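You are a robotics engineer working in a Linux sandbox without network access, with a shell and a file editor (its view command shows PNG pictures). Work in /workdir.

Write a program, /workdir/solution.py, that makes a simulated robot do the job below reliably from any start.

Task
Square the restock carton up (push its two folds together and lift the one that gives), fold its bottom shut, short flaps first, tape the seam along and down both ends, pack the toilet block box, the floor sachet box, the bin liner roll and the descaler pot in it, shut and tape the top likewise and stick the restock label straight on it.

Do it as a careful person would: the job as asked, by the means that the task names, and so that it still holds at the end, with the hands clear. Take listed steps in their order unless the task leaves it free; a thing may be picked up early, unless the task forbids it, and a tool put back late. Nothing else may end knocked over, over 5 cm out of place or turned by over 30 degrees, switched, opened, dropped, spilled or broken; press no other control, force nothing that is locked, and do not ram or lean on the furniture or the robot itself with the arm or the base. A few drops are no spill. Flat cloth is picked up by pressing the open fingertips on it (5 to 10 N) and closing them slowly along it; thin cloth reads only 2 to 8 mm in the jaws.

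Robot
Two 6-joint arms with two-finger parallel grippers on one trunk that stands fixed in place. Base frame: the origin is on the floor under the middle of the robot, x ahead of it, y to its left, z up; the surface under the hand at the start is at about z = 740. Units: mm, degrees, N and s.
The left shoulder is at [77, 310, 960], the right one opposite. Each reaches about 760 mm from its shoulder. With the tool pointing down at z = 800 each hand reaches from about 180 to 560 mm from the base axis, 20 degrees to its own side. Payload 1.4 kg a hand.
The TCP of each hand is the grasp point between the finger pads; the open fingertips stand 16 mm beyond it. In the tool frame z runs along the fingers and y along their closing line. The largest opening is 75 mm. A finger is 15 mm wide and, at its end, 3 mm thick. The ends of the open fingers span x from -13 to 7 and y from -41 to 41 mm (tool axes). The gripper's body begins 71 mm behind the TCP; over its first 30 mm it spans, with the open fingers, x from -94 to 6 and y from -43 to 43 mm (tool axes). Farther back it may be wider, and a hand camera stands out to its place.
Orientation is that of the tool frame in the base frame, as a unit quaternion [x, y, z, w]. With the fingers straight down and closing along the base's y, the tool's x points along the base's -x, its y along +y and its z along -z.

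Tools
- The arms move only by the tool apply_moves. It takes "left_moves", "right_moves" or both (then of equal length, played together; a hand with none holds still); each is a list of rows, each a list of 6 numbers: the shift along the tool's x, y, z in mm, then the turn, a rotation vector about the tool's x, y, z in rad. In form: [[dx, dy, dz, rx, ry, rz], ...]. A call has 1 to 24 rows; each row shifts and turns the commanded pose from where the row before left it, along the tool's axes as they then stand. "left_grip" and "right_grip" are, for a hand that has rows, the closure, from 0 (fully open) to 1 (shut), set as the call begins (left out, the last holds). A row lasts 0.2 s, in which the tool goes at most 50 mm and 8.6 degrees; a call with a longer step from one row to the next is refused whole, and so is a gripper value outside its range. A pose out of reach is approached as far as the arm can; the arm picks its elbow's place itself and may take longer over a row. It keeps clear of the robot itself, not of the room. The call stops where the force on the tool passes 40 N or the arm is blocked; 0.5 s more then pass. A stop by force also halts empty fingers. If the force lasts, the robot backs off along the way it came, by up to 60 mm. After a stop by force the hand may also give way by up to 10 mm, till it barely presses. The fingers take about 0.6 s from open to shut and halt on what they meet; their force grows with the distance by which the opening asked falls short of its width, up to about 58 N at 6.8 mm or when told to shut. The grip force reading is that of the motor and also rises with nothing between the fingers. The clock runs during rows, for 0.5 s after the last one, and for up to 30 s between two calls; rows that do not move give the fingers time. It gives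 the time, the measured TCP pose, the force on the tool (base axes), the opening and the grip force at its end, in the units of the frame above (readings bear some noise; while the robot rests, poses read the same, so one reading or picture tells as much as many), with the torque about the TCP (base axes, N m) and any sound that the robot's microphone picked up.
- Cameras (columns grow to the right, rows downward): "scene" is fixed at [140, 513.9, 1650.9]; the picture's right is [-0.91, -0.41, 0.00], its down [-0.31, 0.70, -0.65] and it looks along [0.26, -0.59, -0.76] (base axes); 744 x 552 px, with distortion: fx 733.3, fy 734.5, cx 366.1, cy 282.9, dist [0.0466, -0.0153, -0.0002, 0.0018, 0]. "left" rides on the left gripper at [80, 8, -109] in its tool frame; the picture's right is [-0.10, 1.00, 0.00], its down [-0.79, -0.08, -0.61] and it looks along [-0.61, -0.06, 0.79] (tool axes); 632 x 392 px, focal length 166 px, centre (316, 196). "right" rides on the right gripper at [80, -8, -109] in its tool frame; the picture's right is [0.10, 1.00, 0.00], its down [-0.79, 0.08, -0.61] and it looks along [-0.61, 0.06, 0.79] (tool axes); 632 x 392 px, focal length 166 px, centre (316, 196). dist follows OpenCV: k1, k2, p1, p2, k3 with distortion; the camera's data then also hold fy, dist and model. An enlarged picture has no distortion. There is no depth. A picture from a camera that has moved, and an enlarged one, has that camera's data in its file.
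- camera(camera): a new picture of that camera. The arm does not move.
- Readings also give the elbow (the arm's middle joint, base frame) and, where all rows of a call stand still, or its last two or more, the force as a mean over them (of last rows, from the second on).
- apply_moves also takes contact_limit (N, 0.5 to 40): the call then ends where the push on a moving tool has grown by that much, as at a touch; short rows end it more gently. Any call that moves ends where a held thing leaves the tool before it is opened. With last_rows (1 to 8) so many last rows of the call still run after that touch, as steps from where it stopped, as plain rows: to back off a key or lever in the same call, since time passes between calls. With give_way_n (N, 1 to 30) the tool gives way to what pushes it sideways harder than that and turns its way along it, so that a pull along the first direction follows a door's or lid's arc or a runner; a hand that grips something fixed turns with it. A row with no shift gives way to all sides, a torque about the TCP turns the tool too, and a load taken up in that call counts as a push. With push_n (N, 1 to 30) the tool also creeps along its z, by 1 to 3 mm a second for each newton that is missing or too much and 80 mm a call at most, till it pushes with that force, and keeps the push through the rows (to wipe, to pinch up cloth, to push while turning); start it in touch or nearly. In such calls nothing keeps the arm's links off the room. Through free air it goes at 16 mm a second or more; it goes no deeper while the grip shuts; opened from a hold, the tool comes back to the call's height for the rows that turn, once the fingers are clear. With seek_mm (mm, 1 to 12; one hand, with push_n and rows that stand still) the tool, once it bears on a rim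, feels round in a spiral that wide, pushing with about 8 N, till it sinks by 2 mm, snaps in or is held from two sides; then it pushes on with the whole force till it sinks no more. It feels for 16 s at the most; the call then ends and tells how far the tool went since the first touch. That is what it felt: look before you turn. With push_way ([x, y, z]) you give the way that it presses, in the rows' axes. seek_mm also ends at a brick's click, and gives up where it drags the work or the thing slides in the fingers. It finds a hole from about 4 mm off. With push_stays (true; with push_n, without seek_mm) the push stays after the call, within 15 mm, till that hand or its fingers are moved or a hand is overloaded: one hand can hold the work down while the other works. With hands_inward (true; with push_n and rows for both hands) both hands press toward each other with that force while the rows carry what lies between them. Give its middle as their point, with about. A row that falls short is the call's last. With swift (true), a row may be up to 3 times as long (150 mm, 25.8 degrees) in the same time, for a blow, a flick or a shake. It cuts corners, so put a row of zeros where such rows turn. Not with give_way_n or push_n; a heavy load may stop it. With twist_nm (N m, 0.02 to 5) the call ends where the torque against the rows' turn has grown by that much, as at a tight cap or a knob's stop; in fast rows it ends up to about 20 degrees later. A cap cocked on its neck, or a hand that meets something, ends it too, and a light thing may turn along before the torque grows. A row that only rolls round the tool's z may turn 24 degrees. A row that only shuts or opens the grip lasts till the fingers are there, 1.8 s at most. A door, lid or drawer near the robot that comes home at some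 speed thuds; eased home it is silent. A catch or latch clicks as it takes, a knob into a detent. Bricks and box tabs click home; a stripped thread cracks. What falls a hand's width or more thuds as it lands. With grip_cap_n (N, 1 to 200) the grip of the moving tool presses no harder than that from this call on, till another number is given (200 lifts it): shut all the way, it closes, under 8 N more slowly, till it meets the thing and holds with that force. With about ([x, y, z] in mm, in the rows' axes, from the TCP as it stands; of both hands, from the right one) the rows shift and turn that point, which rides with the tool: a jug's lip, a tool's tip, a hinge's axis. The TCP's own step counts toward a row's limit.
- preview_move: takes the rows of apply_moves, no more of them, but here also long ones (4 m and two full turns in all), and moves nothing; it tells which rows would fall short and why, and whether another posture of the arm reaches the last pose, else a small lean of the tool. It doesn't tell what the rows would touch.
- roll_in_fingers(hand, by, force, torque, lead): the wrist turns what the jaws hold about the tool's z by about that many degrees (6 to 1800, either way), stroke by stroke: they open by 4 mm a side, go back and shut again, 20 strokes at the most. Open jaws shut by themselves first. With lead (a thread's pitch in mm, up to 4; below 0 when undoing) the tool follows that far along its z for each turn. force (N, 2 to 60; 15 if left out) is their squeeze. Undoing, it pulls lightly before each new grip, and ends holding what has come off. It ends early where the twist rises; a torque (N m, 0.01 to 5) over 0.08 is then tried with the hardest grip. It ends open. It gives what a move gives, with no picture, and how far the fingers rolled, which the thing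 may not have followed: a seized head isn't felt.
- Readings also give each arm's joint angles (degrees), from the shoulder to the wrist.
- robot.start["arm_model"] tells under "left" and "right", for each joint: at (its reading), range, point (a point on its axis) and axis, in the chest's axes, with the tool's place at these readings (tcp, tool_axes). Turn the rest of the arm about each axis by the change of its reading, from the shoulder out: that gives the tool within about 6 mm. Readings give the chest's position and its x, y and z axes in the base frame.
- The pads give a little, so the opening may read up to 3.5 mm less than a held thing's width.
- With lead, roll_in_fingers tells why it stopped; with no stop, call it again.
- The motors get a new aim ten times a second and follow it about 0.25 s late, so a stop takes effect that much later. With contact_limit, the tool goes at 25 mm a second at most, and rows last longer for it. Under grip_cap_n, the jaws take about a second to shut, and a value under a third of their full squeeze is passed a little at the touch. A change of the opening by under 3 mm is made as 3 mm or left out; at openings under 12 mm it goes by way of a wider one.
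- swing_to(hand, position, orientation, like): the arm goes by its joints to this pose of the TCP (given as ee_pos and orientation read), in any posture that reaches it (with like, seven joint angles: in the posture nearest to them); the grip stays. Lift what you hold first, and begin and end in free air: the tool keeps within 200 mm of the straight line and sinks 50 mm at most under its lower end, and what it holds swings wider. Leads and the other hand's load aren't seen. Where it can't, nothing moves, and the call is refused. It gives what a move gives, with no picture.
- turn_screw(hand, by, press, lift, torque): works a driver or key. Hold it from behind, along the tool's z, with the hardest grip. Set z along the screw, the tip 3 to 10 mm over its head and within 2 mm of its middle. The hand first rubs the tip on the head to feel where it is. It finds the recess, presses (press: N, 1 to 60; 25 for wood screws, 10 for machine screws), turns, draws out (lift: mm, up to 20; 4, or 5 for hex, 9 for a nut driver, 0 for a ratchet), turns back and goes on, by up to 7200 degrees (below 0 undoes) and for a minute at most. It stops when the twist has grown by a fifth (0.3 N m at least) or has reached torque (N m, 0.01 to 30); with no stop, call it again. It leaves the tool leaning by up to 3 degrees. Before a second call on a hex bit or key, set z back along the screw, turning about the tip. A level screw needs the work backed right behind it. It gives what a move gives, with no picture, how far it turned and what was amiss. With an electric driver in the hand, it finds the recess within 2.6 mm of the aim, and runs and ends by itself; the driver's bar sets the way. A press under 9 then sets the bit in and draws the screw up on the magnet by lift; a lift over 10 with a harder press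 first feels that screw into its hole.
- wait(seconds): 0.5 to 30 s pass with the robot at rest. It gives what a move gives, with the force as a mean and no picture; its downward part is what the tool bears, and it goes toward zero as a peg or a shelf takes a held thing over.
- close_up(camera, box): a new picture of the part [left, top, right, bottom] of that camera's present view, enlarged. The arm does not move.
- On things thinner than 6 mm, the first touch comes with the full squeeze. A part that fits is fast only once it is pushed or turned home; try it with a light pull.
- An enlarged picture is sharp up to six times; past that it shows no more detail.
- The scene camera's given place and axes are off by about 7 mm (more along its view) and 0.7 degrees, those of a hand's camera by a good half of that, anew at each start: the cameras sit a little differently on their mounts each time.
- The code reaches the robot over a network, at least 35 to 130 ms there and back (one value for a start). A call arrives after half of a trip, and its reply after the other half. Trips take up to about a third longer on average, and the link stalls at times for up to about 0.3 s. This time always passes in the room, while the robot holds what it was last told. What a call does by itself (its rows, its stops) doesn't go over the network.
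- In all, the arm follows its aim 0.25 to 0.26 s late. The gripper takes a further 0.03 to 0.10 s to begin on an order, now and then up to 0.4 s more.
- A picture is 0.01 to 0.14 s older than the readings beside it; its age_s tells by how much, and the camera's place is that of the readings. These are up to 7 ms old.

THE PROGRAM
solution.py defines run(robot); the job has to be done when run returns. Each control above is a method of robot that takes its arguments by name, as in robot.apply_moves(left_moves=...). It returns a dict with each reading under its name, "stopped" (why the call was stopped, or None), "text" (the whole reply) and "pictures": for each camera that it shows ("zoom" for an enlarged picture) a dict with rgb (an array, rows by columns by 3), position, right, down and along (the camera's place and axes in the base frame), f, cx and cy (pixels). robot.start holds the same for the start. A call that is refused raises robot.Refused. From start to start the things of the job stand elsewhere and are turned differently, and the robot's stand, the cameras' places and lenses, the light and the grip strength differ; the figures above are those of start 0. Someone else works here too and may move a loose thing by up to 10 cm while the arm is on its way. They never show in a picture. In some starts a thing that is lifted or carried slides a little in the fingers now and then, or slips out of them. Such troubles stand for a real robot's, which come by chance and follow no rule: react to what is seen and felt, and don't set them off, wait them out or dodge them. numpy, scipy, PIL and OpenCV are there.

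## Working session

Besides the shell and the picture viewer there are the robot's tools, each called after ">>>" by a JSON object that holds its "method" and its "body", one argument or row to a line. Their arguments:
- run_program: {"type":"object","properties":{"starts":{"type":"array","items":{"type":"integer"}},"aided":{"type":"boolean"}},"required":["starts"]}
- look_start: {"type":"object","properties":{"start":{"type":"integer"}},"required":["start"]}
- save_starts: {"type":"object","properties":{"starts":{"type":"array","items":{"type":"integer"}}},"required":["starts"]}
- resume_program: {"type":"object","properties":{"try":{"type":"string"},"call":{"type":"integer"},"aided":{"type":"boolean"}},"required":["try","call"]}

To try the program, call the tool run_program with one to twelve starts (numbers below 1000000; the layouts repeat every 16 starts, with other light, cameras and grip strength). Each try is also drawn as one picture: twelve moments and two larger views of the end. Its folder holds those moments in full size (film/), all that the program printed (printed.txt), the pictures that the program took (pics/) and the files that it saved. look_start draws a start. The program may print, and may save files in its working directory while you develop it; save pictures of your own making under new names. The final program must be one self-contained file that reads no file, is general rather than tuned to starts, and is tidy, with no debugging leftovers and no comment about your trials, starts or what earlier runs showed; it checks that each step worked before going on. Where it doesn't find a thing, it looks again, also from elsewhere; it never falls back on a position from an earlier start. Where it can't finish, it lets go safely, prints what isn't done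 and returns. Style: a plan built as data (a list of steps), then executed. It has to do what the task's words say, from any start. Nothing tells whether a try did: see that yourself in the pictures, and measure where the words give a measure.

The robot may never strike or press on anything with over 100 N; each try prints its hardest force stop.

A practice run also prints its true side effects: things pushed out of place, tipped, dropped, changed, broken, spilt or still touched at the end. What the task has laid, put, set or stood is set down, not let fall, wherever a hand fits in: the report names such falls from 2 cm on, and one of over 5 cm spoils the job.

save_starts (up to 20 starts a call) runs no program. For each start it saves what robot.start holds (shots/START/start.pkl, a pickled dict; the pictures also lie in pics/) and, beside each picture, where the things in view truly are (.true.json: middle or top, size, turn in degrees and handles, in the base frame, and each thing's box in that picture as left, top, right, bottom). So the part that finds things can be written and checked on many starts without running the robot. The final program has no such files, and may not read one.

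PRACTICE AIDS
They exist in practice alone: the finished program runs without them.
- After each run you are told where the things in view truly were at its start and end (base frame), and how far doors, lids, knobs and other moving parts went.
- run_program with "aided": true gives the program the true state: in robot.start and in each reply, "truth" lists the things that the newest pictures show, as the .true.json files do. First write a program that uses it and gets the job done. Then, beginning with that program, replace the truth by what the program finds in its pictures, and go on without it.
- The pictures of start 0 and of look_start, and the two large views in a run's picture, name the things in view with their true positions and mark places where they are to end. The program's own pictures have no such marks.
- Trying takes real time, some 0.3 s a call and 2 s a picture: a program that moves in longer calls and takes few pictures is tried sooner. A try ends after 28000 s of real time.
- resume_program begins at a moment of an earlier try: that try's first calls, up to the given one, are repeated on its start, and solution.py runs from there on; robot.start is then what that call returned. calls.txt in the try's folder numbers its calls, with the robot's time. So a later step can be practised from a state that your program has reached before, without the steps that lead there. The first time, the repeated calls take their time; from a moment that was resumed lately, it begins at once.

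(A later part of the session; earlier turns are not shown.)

>>> {"method": "run_program", "body": {
  "starts": [16,17,18,19,20,21,22,23],
  "aided": true
}}

```text
start 16: the program ran to its end; ended at 61 s after 48 calls; force stops 0; side effects: none; picture: runs/052_start16/film.png
truly, at the start (base frame, mm): restock carton middle [420.0, -135.0, 742.0], turned -90.0 degrees; toilet block box middle [415.0, 100.0, 760.0], turned 28.0 degrees; restock carton inside top [375.0, -135.0, 828.0], turned -90.0 degrees; floor sachet box middle [458.0, 237.0, 758.0], turned 58.0 degrees; bin liner roll middle [613.0, -26.0, 758.0], turned -118.0 degrees; descaler pot middle [323.0, 236.0, 760.0], turned -176.0 degrees; restock label middle [595.0, 115.0, 815.0], turned -90.0 degrees; restock carton left bottom flap middle [330.0, -100.0, 749.0], turned to 0.0 degrees (shut 90.0, open 0.0); restock carton front bottom flap middle [326.0, -135.0, 742.0], turned to 0.0 degrees (shut 90.0, open 0.0); restock carton left wall middle [420.0, -100.0, 749.0], turned to 2.0 degrees (shut 90.0, open 0.0); restock carton back bottom flap middle [326.0, -305.0, 752.0], turned to 0.0 degrees (shut 90.0, open 0.0); restock carton back wall middle [420.0, -305.0, 752.0], turned to 178.0 degrees (shut 90.0, open 0.0); restock carton right bottom flap middle [330.0, -340.0, 745.0], turned to -0.0 degrees (shut 90.0, open 0.0); restock carton left top flap middle [510.0, -100.0, 749.0], turned to 0.0 degrees (shut 90.0, open 0.0); restock carton front top flap middle [514.0, -135.0, 742.0], turned to 0.0 degrees (shut 90.0, open 0.0); restock carton right wall middle [420.0, -340.0, 745.0], turned to 2.0 degrees (shut 90.0, open 0.0)
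truly, at the end (base frame, mm): restock carton middle [420.0, -135.0, 742.0], turned -90.0 degrees; toilet block box middle [415.0, 100.0, 760.0], turned 28.0 degrees; restock carton inside top [375.0, -135.0, 828.0], turned -90.0 degrees; floor sachet box middle [458.0, 237.0, 758.0], turned 58.0 degrees; bin liner roll middle [613.0, -26.0, 758.0], turned -118.0 degrees; descaler pot middle [323.0, 236.0, 760.0], turned -176.0 degrees; restock label middle [595.0, 115.0, 815.0], turned -90.0 degrees; restock carton left bottom flap middle [330.0, -100.0, 749.0], turned to 0.0 degrees (shut 90.0, open 0.0); restock carton front bottom flap middle [326.0, -135.0, 742.0], turned to 0.0 degrees (shut 90.0, open 0.0); restock carton left wall middle [420.0, -100.0, 749.0], turned to 2.0 degrees (shut 90.0, open 0.0); restock carton back bottom flap middle [326.0, -305.0, 752.0], turned to 0.0 degrees (shut 90.0, open 0.0); restock carton left top flap middle [510.0, -100.0, 749.0], turned to 0.0 degrees (shut 90.0, open 0.0); restock carton right bottom flap middle [330.0, -340.0, 745.0], turned to -0.0 degrees (shut 90.0, open 0.0); restock carton back wall middle [420.0, -305.0, 752.0], turned to 178.0 degrees (shut 90.0, open 0.0); restock carton front top flap middle [514.0, -135.0, 742.0], turned to 0.0 degrees (shut 90.0, open 0.0); restock carton right wall middle [420.0, -340.0, 745.0], turned to 2.0 degrees (shut 90.0, open 0.0)
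truly, parts that move: restock carton left bottom flap turns from 90 (shut) to 0 (open) degrees: 0 at the start, 0 to 0 on the way, 0 at the end; restock carton front bottom flap turns from 90 (shut) to 0 (open) degrees: 0 at the start, 0 to 0 on the way, 0 at the end; restock carton left wall turns from 90 (shut) to 0 (open) degrees: 2 at the start, 2 to 2 on the way, 2 at the end; restock carton back bottom flap turns from 90 (shut) to 0 (open) degrees: 0 at the start, 0 to 0 on the way, 0 at the end; restock carton back wall turns from 90 (shut) to 0 (open) degrees: 178 at the start, 178 to 178 on the way, 178 at the end; restock carton right bottom flap turns from 90 (shut) to 0 (open) degrees: -0 at the start, -0 to -0 on the way, -0 at the end; restock carton left top flap turns from 90 (shut) to 0 (open) degrees: 0 at the start, 0 to 0 on the way, 0 at the end; restock carton front top flap turns from 90 (shut) to 0 (open) degrees: 0 at the start, 0 to 0 on the way, 0 at the end

start 17: the program ran to its end; ended at 57 s after 48 calls; force stops 0; side effects: none; picture: runs/052_start17/film.png
truly, at the start (base frame, mm): restock carton middle [494.0, -76.0, 742.0], turned -60.0 degrees; toilet block box middle [417.0, 139.0, 760.0], turned -17.0 degrees; restock carton inside top [456.0, -98.0, 828.0], turned -60.0 degrees; floor sachet box middle [554.0, 183.0, 758.0], turned 84.0 degrees; bin liner roll middle [458.0, 308.0, 758.0], turned -130.0 degrees; descaler pot middle [576.0, 290.0, 760.0], turned 150.0 degrees; restock label middle [748.0, 93.0, 815.0], turned -67.0 degrees; restock carton left bottom flap middle [399.0, -90.0, 749.0], turned to 0.0 degrees (shut 90.0, open 0.0); restock carton front bottom flap middle [413.0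, -123.0, 742.0], turned to 0.0 degrees (shut 90.0, open 0.0); restock carton left wall middle [477.0, -46.0, 749.0], turned to 2.0 degrees (shut 90.0, open 0.0); restock carton left top flap middle [555.0, -1.0, 749.0], turned to 0.0 degrees (shut 90.0, open 0.0); restock carton back bottom flap middle [497.0, -270.0, 752.0], turned to 0.0 degrees (shut 90.0, open 0.0); restock carton front top flap middle [576.0, -30.0, 742.0], turned to 0.0 degrees (shut 90.0, open 0.0); restock carton back wall middle [578.0, -224.0, 752.0], turned to 178.0 degrees (shut 90.0, open 0.0)
truly, at the end (base frame, mm): restock carton middle [494.0, -76.0, 742.0], turned -60.0 degrees; toilet block box middle [417.0, 139.0, 760.0], turned -17.0 degrees; restock carton inside top [456.0, -98.0, 828.0], turned -60.0 degrees; floor sachet box middle [554.0, 183.0, 758.0], turned 84.0 degrees; bin liner roll middle [458.0, 308.0, 758.0], turned -130.0 degrees; descaler pot middle [576.0, 290.0, 760.0], turned 150.0 degrees; restock label middle [748.0, 93.0, 815.0], turned -67.0 degrees; restock carton left bottom flap middle [399.0, -90.0, 749.0], turned to 0.0 degrees (shut 90.0, open 0.0); restock carton front bottom flap middle [413.0, -123.0, 742.0], turned to 0.0 degrees (shut 90.0, open 0.0); restock carton left wall middle [477.0, -46.0, 749.0], turned to 2.0 degrees (shut 90.0, open 0.0); restock carton back bottom flap middle [497.0, -270.0, 752.0], turned to 0.0 degrees (shut 90.0, open 0.0); restock carton left top flap middle [555.0, -1.0, 749.0], turned to 0.0 degrees (shut 90.0, open 0.0); restock carton front top flap middle [576.0, -30.0, 742.0], turned to 0.0 degrees (shut 90.0, open 0.0); restock carton back wall middle [578.0, -224.0, 752.0], turned to 178.0 degrees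 (shut 90.0, open 0.0); restock carton back top flap middle [660.0, -177.0, 752.0], turned to 0.0 degrees (shut 90.0, open 0.0)
truly, parts that move: restock carton left bottom flap turns from 90 (shut) to 0 (open) degrees: 0 at the start, 0 to 0 on the way, 0 at the end; restock carton front bottom flap turns from 90 (shut) to 0 (open) degrees: 0 at the start, 0 to 0 on the way, 0 at the end; restock carton left wall turns from 90 (shut) to 0 (open) degrees: 2 at the start, 2 to 2 on the way, 2 at the end; restock carton left top flap turns from 90 (shut) to 0 (open) degrees: 0 at the start, 0 to 0 on the way, 0 at the end; restock carton back bottom flap turns from 90 (shut) to 0 (open) degrees: 0 at the start, 0 to 0 on the way, 0 at the end; restock carton front top flap turns from 90 (shut) to 0 (open) degrees: 0 at the start, 0 to 0 on the way, 0 at the end; restock carton back wall turns from 90 (shut) to 0 (open) degrees: 178 at the start, 178 to 178 on the way, 178 at the end; restock carton back top flap turns from 90 (shut) to 0 (open) degrees: 0 at the start, 0 to 0 on the way, 0 at the end

start 18: the program ran to its end; ended at 58 s after 48 calls; force stops 0; side effects: none; picture: runs/052_start18/film.png
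truly, at the start (base frame, mm): restock carton middle [373.0, -120.0, 742.0], turned -97.0 degrees; toilet block box middle [296.0, 132.0, 760.0], turned -75.0 degrees; restock carton inside top [329.0, -114.0, 828.0], turned -97.0 degrees; floor sachet box middle [403.0, 83.0, 758.0], turned -142.0 degrees; bin liner roll middle [275.0, 302.0, 758.0], turned -86.0 degrees; descaler pot middle [372.0, 310.0, 760.0], turned 21.0 degrees; restock label middle [579.0, 194.0, 815.0], turned -105.0 degrees; restock carton left bottom flap middle [288.0, -74.0, 749.0], turned to 0.0 degrees (shut 90.0, open 0.0); restock carton front bottom flap middle [280.0, -108.0, 742.0], turned to 0.0 degrees (shut 90.0, open 0.0); restock carton left wall middle [378.0, -85.0, 749.0], turned to 2.0 degrees (shut 90.0, open 0.0); restock carton left top flap middle [467.0, -97.0, 749.0], turned to 0.0 degrees (shut 90.0, open 0.0); restock carton front top flap middle [466.0, -132.0, 742.0], turned to 0.0 degrees (shut 90.0, open 0.0); restock carton back bottom flap middle [258.0, -277.0, 752.0], turned to 0.0 degrees (shut 90.0, open 0.0); restock carton back wall middle [352.0, -288.0, 752.0], turned to 178.0 degrees (shut 90.0, open 0.0); restock carton right bottom flap middle [258.0, -312.0, 745.0], turned to -0.0 degrees (shut 90.0, open 0.0); restock carton right wall middle [347.0, -324.0, 745.0], turned to 2.0 degrees (shut 90.0, open 0.0)
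truly, at the end (base frame, mm): restock carton middle [373.0, -120.0, 742.0], turned -97.0 degrees; toilet block box middle [296.0, 132.0, 760.0], turned -75.0 degrees; restock carton inside top [329.0, -114.0, 828.0], turned -97.0 degrees; floor sachet box middle [403.0, 83.0, 758.0], turned -142.0 degrees; bin liner roll middle [275.0, 302.0, 758.0], turned -86.0 degrees; descaler pot middle [372.0, 310.0, 760.0], turned 21.0 degrees; restock label middle [579.0, 194.0, 815.0], turned -105.0 degrees; restock carton left bottom flap middle [288.0, -74.0, 749.0], turned to 0.0 degrees (shut 90.0, open 0.0); restock carton front bottom flap middle [280.0, -108.0, 742.0], turned to 0.0 degrees (shut 90.0, open 0.0); restock carton left wall middle [378.0, -85.0, 749.0], turned to 2.0 degrees (shut 90.0, open 0.0); restock carton back bottom flap middle [258.0, -277.0, 752.0], turned to 0.0 degrees (shut 90.0, open 0.0); restock carton back wall middle [352.0, -288.0, 752.0], turned to 178.0 degrees (shut 90.0, open 0.0); restock carton left top flap middle [467.0, -97.0, 749.0], turned to 0.0 degrees (shut 90.0, open 0.0); restock carton front top flap middle [466.0, -132.0, 742.0], turned to 0.0 degrees (shut 90.0, open 0.0); restock carton right bottom flap middle [258.0, -312.0, 745.0], turned to -0.0 degrees (shut 90.0, open 0.0); restock carton right wall middle [347.0, -324.0, 745.0], turned to 2.0 degrees (shut 90.0, open 0.0)
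truly, parts that move: restock carton left bottom flap turns from 90 (shut) to 0 (open) degrees: 0 at the start, 0 to 0 on the way, 0 at the end; restock carton front bottom flap turns from 90 (shut) to 0 (open) degrees: 0 at the start, 0 to 0 on the way, 0 at the end; restock carton left wall turns from 90 (shut) to 0 (open) degrees: 2 at the start, 2 to 2 on the way, 2 at the end; restock carton left top flap turns from 90 (shut) to 0 (open) degrees: 0 at the start, 0 to 0 on the way, 0 at the end; restock carton front top flap turns from 90 (shut) to 0 (open) degrees: 0 at the start, 0 to 0 on the way, 0 at the end; restock carton back bottom flap turns from 90 (shut) to 0 (open) degrees: 0 at the start, 0 to 0 on the way, 0 at the end; restock carton back wall turns from 90 (shut) to 0 (open) degrees: 178 at the start, 178 to 178 on the way, 178 at the end; restock carton right bottom flap turns from 90 (shut) to 0 (open) degrees: -0 at the start, -0 to -0 on the way, -0 at the end

start 19: the program ran to its end; ended at 56 s after 48 calls; force stops 0; side effects: none; picture: runs/052_start19/film.png
truly, at the start (base frame, mm): toilet block box middle [295.0, 161.0, 760.0], turned 71.0 degrees; restock carton inside top [400.0, -77.0, 828.0], turned -95.0 degrees; floor sachet box middle [407.0, 116.0, 758.0], turned -104.0 degrees; bin liner roll middle [286.0, 319.0, 758.0], turned -54.0 degrees; descaler pot middle [471.0, 304.0, 760.0], turned 151.0 degrees; restock label middle [610.0, 218.0, 815.0], turned -121.0 degrees; restock carton front bottom flap middle [351.0, -72.0, 742.0], turned to 0.0 degrees (shut 90.0, open 0.0); restock carton left bottom flap middle [359.0, -37.0, 749.0], turned to 0.0 degrees (shut 90.0, open 0.0);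 restock carton back bottom flap middle [335.0, -241.0, 752.0], turned to 0.0 degrees (shut 90.0, open 0.0); restock carton left wall middle [448.0, -46.0, 749.0], turned to 2.0 degrees (shut 90.0, open 0.0); restock carton right bottom flap middle [336.0, -276.0, 745.0], turned to -0.0 degrees (shut 90.0, open 0.0); restock carton back wall middle [429.0, -250.0, 752.0], turned to 178.0 degrees (shut 90.0, open 0.0); restock carton right wall middle [425.0, -285.0, 745.0], turned to 2.0 degrees (shut 90.0, open 0.0); restock carton left top flap middle [538.0, -54.0, 749.0], turned to 0.0 degrees (shut 90.0, open 0.0); restock carton front top flap middle [538.0, -90.0, 742.0], turned to 0.0 degrees (shut 90.0, open 0.0); restock carton back top flap middle [522.0, -259.0, 752.0], turned to 0.0 degrees (shut 90.0, open 0.0)
truly, at the end (base frame, mm): toilet block box middle [295.0, 161.0, 760.0], turned 71.0 degrees; restock carton inside top [400.0, -77.0, 828.0], turned -95.0 degrees; floor sachet box middle [407.0, 116.0, 758.0], turned -104.0 degrees; bin liner roll middle [286.0, 319.0, 758.0], turned -54.0 degrees; descaler pot middle [471.0, 304.0, 760.0], turned 151.0 degrees; restock label middle [610.0, 218.0, 815.0], turned -121.0 degrees; restock carton front bottom flap middle [351.0, -72.0, 742.0], turned to 0.0 degrees (shut 90.0, open 0.0); restock carton left bottom flap middle [359.0, -37.0, 749.0], turned to 0.0 degrees (shut 90.0, open 0.0); restock carton back bottom flap middle [335.0, -241.0, 752.0], turned to 0.0 degrees (shut 90.0, open 0.0); restock carton left wall middle [448.0, -46.0, 749.0], turned to 2.0 degrees (shut 90.0, open 0.0); restock carton right bottom flap middle [336.0, -276.0, 745.0], turned to -0.0 degrees (shut 90.0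, open 0.0); restock carton back wall middle [429.0, -250.0, 752.0], turned to 178.0 degrees (shut 90.0, open 0.0); restock carton right wall middle [425.0, -285.0, 745.0], turned to 2.0 degrees (shut 90.0, open 0.0); restock carton left top flap middle [538.0, -54.0, 749.0], turned to 0.0 degrees (shut 90.0, open 0.0); restock carton front top flap middle [538.0, -90.0, 742.0], turned to 0.0 degrees (shut 90.0, open 0.0); restock carton back top flap middle [522.0, -259.0, 752.0], turned to 0.0 degrees (shut 90.0, open 0.0)
truly, parts that move: restock carton front bottom flap turns from 90 (shut) to 0 (open) degrees: 0 at the start, 0 to 0 on the way, 0 at the end; restock carton left bottom flap turns from 90 (shut) to 0 (open) degrees: 0 at the start, 0 to 0 on the way, 0 at the end; restock carton back bottom flap turns from 90 (shut) to 0 (open) degrees: 0 at the start, 0 to 0 on the way, 0 at the end; restock carton left wall turns from 90 (shut) to 0 (open) degrees: 2 at the start, 2 to 2 on the way, 2 at the end; restock carton right bottom flap turns from 90 (shut) to 0 (open) degrees: -0 at the start, -0 to -0 on the way, -0 at the end; restock carton back wall turns from 90 (shut) to 0 (open) degrees: 178 at the start, 178 to 178 on the way, 178 at the end; restock carton right wall turns from 90 (shut) to 0 (open) degrees: 2 at the start, 2 to 2 on the way, 2 at the end; restock carton left top flap turns from 90 (shut) to 0 (open) degrees: 0 at the start, 0 to 0 on the way, 0 at the end

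start 20: the program ran to its end; ended at 57 s after 48 calls; force stops 0; side effects: none; picture: runs/052_start20/film.png
truly, at the start (base frame, mm): restock carton middle [528.0, -138.0, 742.0], turned -91.0 degrees; toilet block box middle [523.0, 133.0, 760.0], turned -23.0 degrees; restock carton inside top [484.0, -137.0, 828.0], turned -91.0 degrees; floor sachet box middle [325.0, -61.0, 758.0], turned 50.0 degrees; bin liner roll middle [613.0, 249.0, 758.0], turned -164.0 degrees; descaler pot middle [394.0, 131.0, 760.0], turned -111.0 degrees; restock label middle [665.0, 113.0, 815.0], turned -91.0 degrees; restock carton left bottom flap middle [439.0, -102.0, 749.0], turned to 0.0 degrees (shut 90.0, open 0.0); restock carton front bottom flap middle [434.0, -137.0, 742.0], turned to 0.0 degrees (shut 90.0, open 0.0); restock carton back bottom flap middle [432.0, -307.0, 752.0], turned to 0.0 degrees (shut 90.0, open 0.0); restock carton left wall middle [529.0, -103.0, 749.0], turned to 2.0 degrees (shut 90.0, open 0.0); restock carton back wall middle [526.0, -308.0, 752.0], turned to 178.0 degrees (shut 90.0, open 0.0); restock carton left top flap middle [619.0, -104.0, 749.0], turned to 0.0 degrees (shut 90.0, open 0.0); restock carton front top flap middle [622.0, -139.0, 742.0], turned to 0.0 degrees (shut 90.0, open 0.0); restock carton back top flap middle [620.0, -309.0, 752.0], turned to 0.0 degrees (shut 90.0, open 0.0)
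truly, at the end (base frame, mm): restock carton middle [528.0, -138.0, 742.0], turned -91.0 degrees; toilet block box middle [523.0, 133.0, 760.0], turned -23.0 degrees; restock carton inside top [484.0, -137.0, 828.0], turned -91.0 degrees; floor sachet box middle [325.0, -61.0, 758.0], turned 50.0 degrees; bin liner roll middle [613.0, 249.0, 758.0], turned -164.0 degrees; descaler pot middle [394.0, 131.0, 760.0], turned -111.0 degrees; restock label middle [665.0, 113.0, 815.0], turned -91.0 degrees; restock carton left bottom flap middle [439.0, -102.0, 749.0], turned to 0.0 degrees (shut 90.0, open 0.0); restock carton front bottom flap middle [434.0, -137.0, 742.0], turned to 0.0 degrees (shut 90.0, open 0.0); restock carton back bottom flap middle [432.0, -307.0, 752.0], turned to 0.0 degrees (shut 90.0, open 0.0); restock carton left wall middle [529.0, -103.0, 749.0], turned to 2.0 degrees (shut 90.0, open 0.0); restock carton back wall middle [526.0, -308.0, 752.0], turned to 178.0 degrees (shut 90.0, open 0.0); restock carton left top flap middle [619.0, -104.0, 749.0], turned to 0.0 degrees (shut 90.0, open 0.0); restock carton front top flap middle [622.0, -139.0, 742.0], turned to 0.0 degrees (shut 90.0, open 0.0); restock carton back top flap middle [620.0, -309.0, 752.0], turned to 0.0 degrees (shut 90.0, open 0.0); label feeder middle [691.0, 113.0, 777.0], turned -91.0 degrees
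truly, parts that move: restock carton left bottom flap turns from 90 (shut) to 0 (open) degrees: 0 at the start, 0 to 0 on the way, 0 at the end; restock carton front bottom flap turns from 90 (shut) to 0 (open) degrees: 0 at the start, 0 to 0 on the way, 0 at the end; restock carton back bottom flap turns from 90 (shut) to 0 (open) degrees: 0 at the start, 0 to 0 on the way, 0 at the end; restock carton left wall turns from 90 (shut) to 0 (open) degrees: 2 at the start, 2 to 2 on the way, 2 at the end; restock carton back wall turns from 90 (shut) to 0 (open) degrees: 178 at the start, 178 to 178 on the way, 178 at the end; restock carton left top flap turns from 90 (shut) to 0 (open) degrees: 0 at the start, 0 to 0 on the way, 0 at the end; restock carton front top flap turns from 90 (shut) to 0 (open) degrees: 0 at the start, 0 to 0 on the way, 0 at the end; restock carton back top flap turns from 90 (shut) to 0 (open) degrees: 0 at the start, 0 to 0 on the way, 0 at the end

start 21: the program ran to its end; ended at 58 s after 48 calls; force stops 0; side effects: none; picture: runs/052_start21/film.png
truly, at the start (base frame, mm): restock carton middle [327.0, -169.0, 742.0], turned -147.0 degrees; toilet block box middle [483.0, 9.0, 760.0], turned -18.0 degrees; restock carton inside top [302.0, -131.0, 828.0], turned -147.0 degrees; floor sachet box middle [623.0, 205.0, 758.0], turned -138.0 degrees; bin liner roll middle [642.0, -16.0, 758.0], turned -151.0 degrees; descaler pot middle [421.0, 92.0, 760.0], turned 120.0 degrees; restock label middle [727.0, -107.0, 815.0], turned -164.0 degrees; restock carton left wall middle [356.0, -150.0, 749.0], turned to 2.0 degrees (shut 90.0, open 0.0); restock carton left bottom flap middle [307.0, -74.0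, 749.0], turned to 0.0 degrees (shut 90.0, open 0.0); restock carton front bottom flap middle [275.0, -90.0, 742.0], turned to 0.0 degrees (shut 90.0, open 0.0); restock carton left top flap middle [405.0, -225.0, 749.0], turned to 0.0 degrees (shut 90.0, open 0.0); restock carton front top flap middle [378.0, -247.0, 742.0], turned to 0.0 degrees (shut 90.0, open 0.0); restock carton back wall middle [184.0, -261.0, 752.0], turned to 178.0 degrees (shut 90.0, open 0.0); restock carton back bottom flap middle [133.0, -183.0, 752.0], turned to 0.0 degrees (shut 90.0, open 0.0); restock carton back top flap middle [236.0, -340.0, 752.0], turned to 0.0 degrees (shut 90.0, open 0.0); carton leaflet middle [493.0, -480.0, 873.0], turned -135.0 degrees
truly, at the end (base frame, mm): restock carton middle [327.0, -169.0, 742.0], turned -147.0 degrees; toilet block box middle [483.0, 9.0, 760.0], turned -18.0 degrees; restock carton inside top [302.0, -131.0, 828.0], turned -147.0 degrees; floor sachet box middle [623.0, 205.0, 758.0], turned -138.0 degrees; bin liner roll middle [642.0, -16.0, 758.0], turned -151.0 degrees; descaler pot middle [421.0, 92.0, 760.0], turned 120.0 degrees; restock label middle [727.0, -107.0, 815.0], turned -164.0 degrees; restock carton left bottom flap middle [307.0, -74.0, 749.0], turned to 0.0 degrees (shut 90.0, open 0.0); restock carton front bottom flap middle [275.0, -90.0, 742.0], turned to 0.0 degrees (shut 90.0, open 0.0); restock carton left wall middle [356.0, -150.0, 749.0], turned to 2.0 degrees (shut 90.0, open 0.0); restock carton back bottom flap middle [133.0, -183.0, 752.0], turned to 0.0 degrees (shut 90.0, open 0.0); restock carton left top flap middle [405.0, -225.0, 749.0], turned to 0.0 degrees (shut 90.0, open 0.0);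 restock carton back wall middle [184.0, -261.0, 752.0], turned to 178.0 degrees (shut 90.0, open 0.0); restock carton front top flap middle [378.0, -247.0, 742.0], turned to 0.0 degrees (shut 90.0, open 0.0); restock carton back top flap middle [236.0, -340.0, 752.0], turned to 0.0 degrees (shut 90.0, open 0.0); carton leaflet middle [493.0, -480.0, 873.0], turned -135.0 degrees
truly, parts that move: restock carton left wall turns from 90 (shut) to 0 (open) degrees: 2 at the start, 2 to 2 on the way, 2 at the end; restock carton left bottom flap turns from 90 (shut) to 0 (open) degrees: 0 at the start, 0 to 0 on the way, 0 at the end; restock carton front bottom flap turns from 90 (shut) to 0 (open) degrees: 0 at the start, 0 to 0 on the way, 0 at the end; restock carton left top flap turns from 90 (shut) to 0 (open) degrees: 0 at the start, 0 to 0 on the way, 0 at the end; restock carton front top flap turns from 90 (shut) to 0 (open) degrees: 0 at the start, 0 to 0 on the way, 0 at the end; restock carton back wall turns from 90 (shut) to 0 (open) degrees: 178 at the start, 178 to 178 on the way, 178 at the end; restock carton back bottom flap turns from 90 (shut) to 0 (open) degrees: 0 at the start, 0 to 0 on the way, 0 at the end; restock carton back top flap turns from 90 (shut) to 0 (open) degrees: 0 at the start, 0 to 0 on the way, 0 at the end

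start 22: the program ran to its end; ended at 58 s after 48 calls; force stops 0; side effects: none; picture: runs/052_start22/film.png
truly, at the start (base frame, mm): restock carton middle [501.0, -135.0, 742.0], turned -79.0 degrees; toilet block box middle [502.0, 60.0, 760.0], turned -27.0 degrees; restock carton inside top [458.0, -144.0, 828.0], turned -79.0 degrees; floor sachet box middle [576.0, 195.0, 758.0], turned 142.0 degrees; bin liner roll middle [429.0, 190.0, 758.0], turned -56.0 degrees; descaler pot middle [636.0, 92.0, 760.0], turned 126.0 degrees; restock label middle [726.0, 149.0, 815.0], turned -87.0 degrees; restock carton left bottom flap middle [406.0, -118.0, 749.0], turned to 0.0 degrees (shut 90.0, open 0.0); restock carton front bottom flap middle [409.0, -153.0, 742.0], turned to 0.0 degrees (shut 90.0, open 0.0); restock carton left wall middle [495.0, -101.0, 749.0], turned to 2.0 degrees (shut 90.0, open 0.0); restock carton back bottom flap middle [442.0, -320.0, 752.0], turned to 0.0 degrees (shut 90.0, open 0.0); restock carton left top flap middle [583.0, -84.0, 749.0], turned to 0.0 degrees (shut 90.0, open 0.0); restock carton right bottom flap middle [452.0, -354.0, 745.0], turned to -0.0 degrees (shut 90.0, open 0.0); restock carton front top flap middle [593.0, -117.0, 742.0], turned to 0.0 degrees (shut 90.0, open 0.0); restock carton back wall middle [534.0, -302.0, 752.0], turned to 178.0 degrees (shut 90.0, open 0.0)
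truly, at the end (base frame, mm): restock carton middle [501.0, -135.0, 742.0], turned -79.0 degrees; toilet block box middle [502.0, 60.0, 760.0], turned -27.0 degrees; restock carton inside top [458.0, -144.0, 828.0], turned -79.0 degrees; floor sachet box middle [576.0, 195.0, 758.0], turned 142.0 degrees; bin liner roll middle [429.0, 190.0, 758.0], turned -56.0 degrees; descaler pot middle [636.0, 92.0, 760.0], turned 126.0 degrees; restock label middle [726.0, 149.0, 815.0], turned -87.0 degrees; restock carton left bottom flap middle [406.0, -118.0, 749.0], turned to 0.0 degrees (shut 90.0, open 0.0); restock carton front bottom flap middle [409.0, -153.0, 742.0], turned to 0.0 degrees (shut 90.0, open 0.0); restock carton left wall middle [495.0, -101.0, 749.0], turned to 2.0 degrees (shut 90.0, open 0.0); restock carton back bottom flap middle [442.0, -320.0, 752.0], turned to 0.0 degrees (shut 90.0, open 0.0); restock carton right bottom flap middle [452.0, -354.0, 745.0], turned to -0.0 degrees (shut 90.0, open 0.0); restock carton left top flap middle [583.0, -84.0, 749.0], turned to 0.0 degrees (shut 90.0, open 0.0); restock carton back wall middle [534.0, -302.0, 752.0], turned to 178.0 degrees (shut 90.0, open 0.0); restock carton front top flap middle [593.0, -117.0, 742.0], turned to 0.0 degrees (shut 90.0, open 0.0); restock carton right wall middle [540.0, -337.0, 745.0], turned to 2.0 degrees (shut 90.0, open 0.0)
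truly, parts that move: restock carton left bottom flap turns from 90 (shut) to 0 (open) degrees: 0 at the start, 0 to 0 on the way, 0 at the end; restock carton front bottom flap turns from 90 (shut) to 0 (open) degrees: 0 at the start, 0 to 0 on the way, 0 at the end; restock carton left wall turns from 90 (shut) to 0 (open) degrees: 2 at the start, 2 to 2 on the way, 2 at the end; restock carton back bottom flap turns from 90 (shut) to 0 (open) degrees: 0 at the start, 0 to 0 on the way, 0 at the end; restock carton left top flap turns from 90 (shut) to 0 (open) degrees: 0 at the start, 0 to 0 on the way, 0 at the end; restock carton right bottom flap turns from 90 (shut) to 0 (open) degrees: -0 at the start, -0 to -0 on the way, -0 at the end; restock carton front top flap turns from 90 (shut) to 0 (open) degrees: 0 at the start, 0 to 0 on the way, 0 at the end; restock carton back wall turns from 90 (shut) to 0 (open) degrees: 178 at the start, 178 to 178 on the way, 178 at the end

start 23: the program ran to its end; ended at 57 s after 48 calls; force stops 0; side effects: none; picture: runs/052_start23/film.png
truly, at the start (base frame, mm): toilet block box middle [365.0, 351.0, 760.0], turned -37.0 degrees; restock carton inside top [425.0, -35.0, 828.0], turned -90.0 degrees; floor sachet box middle [362.0, 162.0, 758.0], turned 135.0 degrees; bin liner roll middle [390.0, 265.0, 758.0], turned 1.0 degrees; descaler pot middle [559.0, 176.0, 760.0], turned 116.0 degrees; restock label middle [645.0, 215.0, 815.0], turned -90.0 degrees; restock carton front bottom flap middle [376.0, -35.0, 742.0], turned to 0.0 degrees (shut 90.0, open 0.0); restock carton left bottom flap middle [380.0, 0.0, 749.0], turned to 0.0 degrees (shut 90.0, open 0.0); restock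 carton back bottom flap middle [376.0, -205.0, 752.0], turned to 0.0 degrees (shut 90.0, open 0.0); restock carton left wall middle [470.0, 0.0, 749.0], turned to 2.0 degrees (shut 90.0, open 0.0); restock carton right bottom flap middle [380.0, -240.0, 745.0], turned to -0.0 degrees (shut 90.0, open 0.0); restock carton back wall middle [470.0, -205.0, 752.0], turned to 178.0 degrees (shut 90.0, open 0.0); restock carton right wall middle [470.0, -240.0, 745.0], turned to 2.0 degrees (shut 90.0, open 0.0); restock carton left top flap middle [560.0, 0.0, 749.0], turned to 0.0 degrees (shut 90.0, open 0.0); restock carton front top flap middle [564.0, -35.0, 742.0], turned to 0.0 degrees (shut 90.0, open 0.0); restock carton back top flap middle [564.0, -205.0, 752.0], turned to 0.0 degrees (shut 90.0, open 0.0)
truly, at the end (base frame, mm): toilet block box middle [365.0, 351.0, 760.0], turned -37.0 degrees; restock carton inside top [425.0, -35.0, 828.0], turned -90.0 degrees; floor sachet box middle [362.0, 162.0, 758.0], turned 135.0 degrees; bin liner roll middle [390.0, 265.0, 758.0], turned 1.0 degrees; descaler pot middle [559.0, 176.0, 760.0], turned 116.0 degrees; restock label middle [645.0, 215.0, 815.0], turned -90.0 degrees; restock carton front bottom flap middle [376.0, -35.0, 742.0], turned to 0.0 degrees (shut 90.0, open 0.0); restock carton back bottom flap middle [376.0, -205.0, 752.0], turned to 0.0 degrees (shut 90.0, open 0.0); restock carton left bottom flap middle [380.0, 0.0, 749.0], turned to 0.0 degrees (shut 90.0, open 0.0); restock carton right bottom flap middle [380.0, -240.0, 745.0], turned to -0.0 degrees (shut 90.0, open 0.0); restock carton back wall middle [470.0, -205.0, 752.0], turned to 178.0 degrees (shut 90.0, open 0.0); restock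 carton left wall middle [470.0, 0.0, 749.0], turned to 2.0 degrees (shut 90.0, open 0.0); restock carton right wall middle [470.0, -240.0, 745.0], turned to 2.0 degrees (shut 90.0, open 0.0); restock carton front top flap middle [564.0, -35.0, 742.0], turned to 0.0 degrees (shut 90.0, open 0.0); restock carton back top flap middle [564.0, -205.0, 752.0], turned to 0.0 degrees (shut 90.0, open 0.0); restock carton left top flap middle [560.0, 0.0, 749.0], turned to 0.0 degrees (shut 90.0, open 0.0)
truly, parts that move: restock carton front bottom flap turns from 90 (shut) to 0 (open) degrees: 0 at the start, 0 to 0 on the way, 0 at the end; restock carton left bottom flap turns from 90 (shut) to 0 (open) degrees: 0 at the start, 0 to 0 on the way, 0 at the end; restock carton back bottom flap turns from 90 (shut) to 0 (open) degrees: 0 at the start, 0 to 0 on the way, 0 at the end; restock carton left wall turns from 90 (shut) to 0 (open) degrees: 2 at the start, 2 to 2 on the way, 2 at the end; restock carton right bottom flap turns from 90 (shut) to 0 (open) degrees: -0 at the start, -0 to -0 on the way, -0 at the end; restock carton back wall turns from 90 (shut) to 0 (open) degrees: 178 at the start, 178 to 178 on the way, 178 at the end; restock carton right wall turns from 90 (shut) to 0 (open) degrees: 2 at the start, 2 to 2 on the way, 2 at the end; restock carton left top flap turns from 90 (shut) to 0 (open) degrees: 0 at the start, 0 to 0 on the way, 0 at the end
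```

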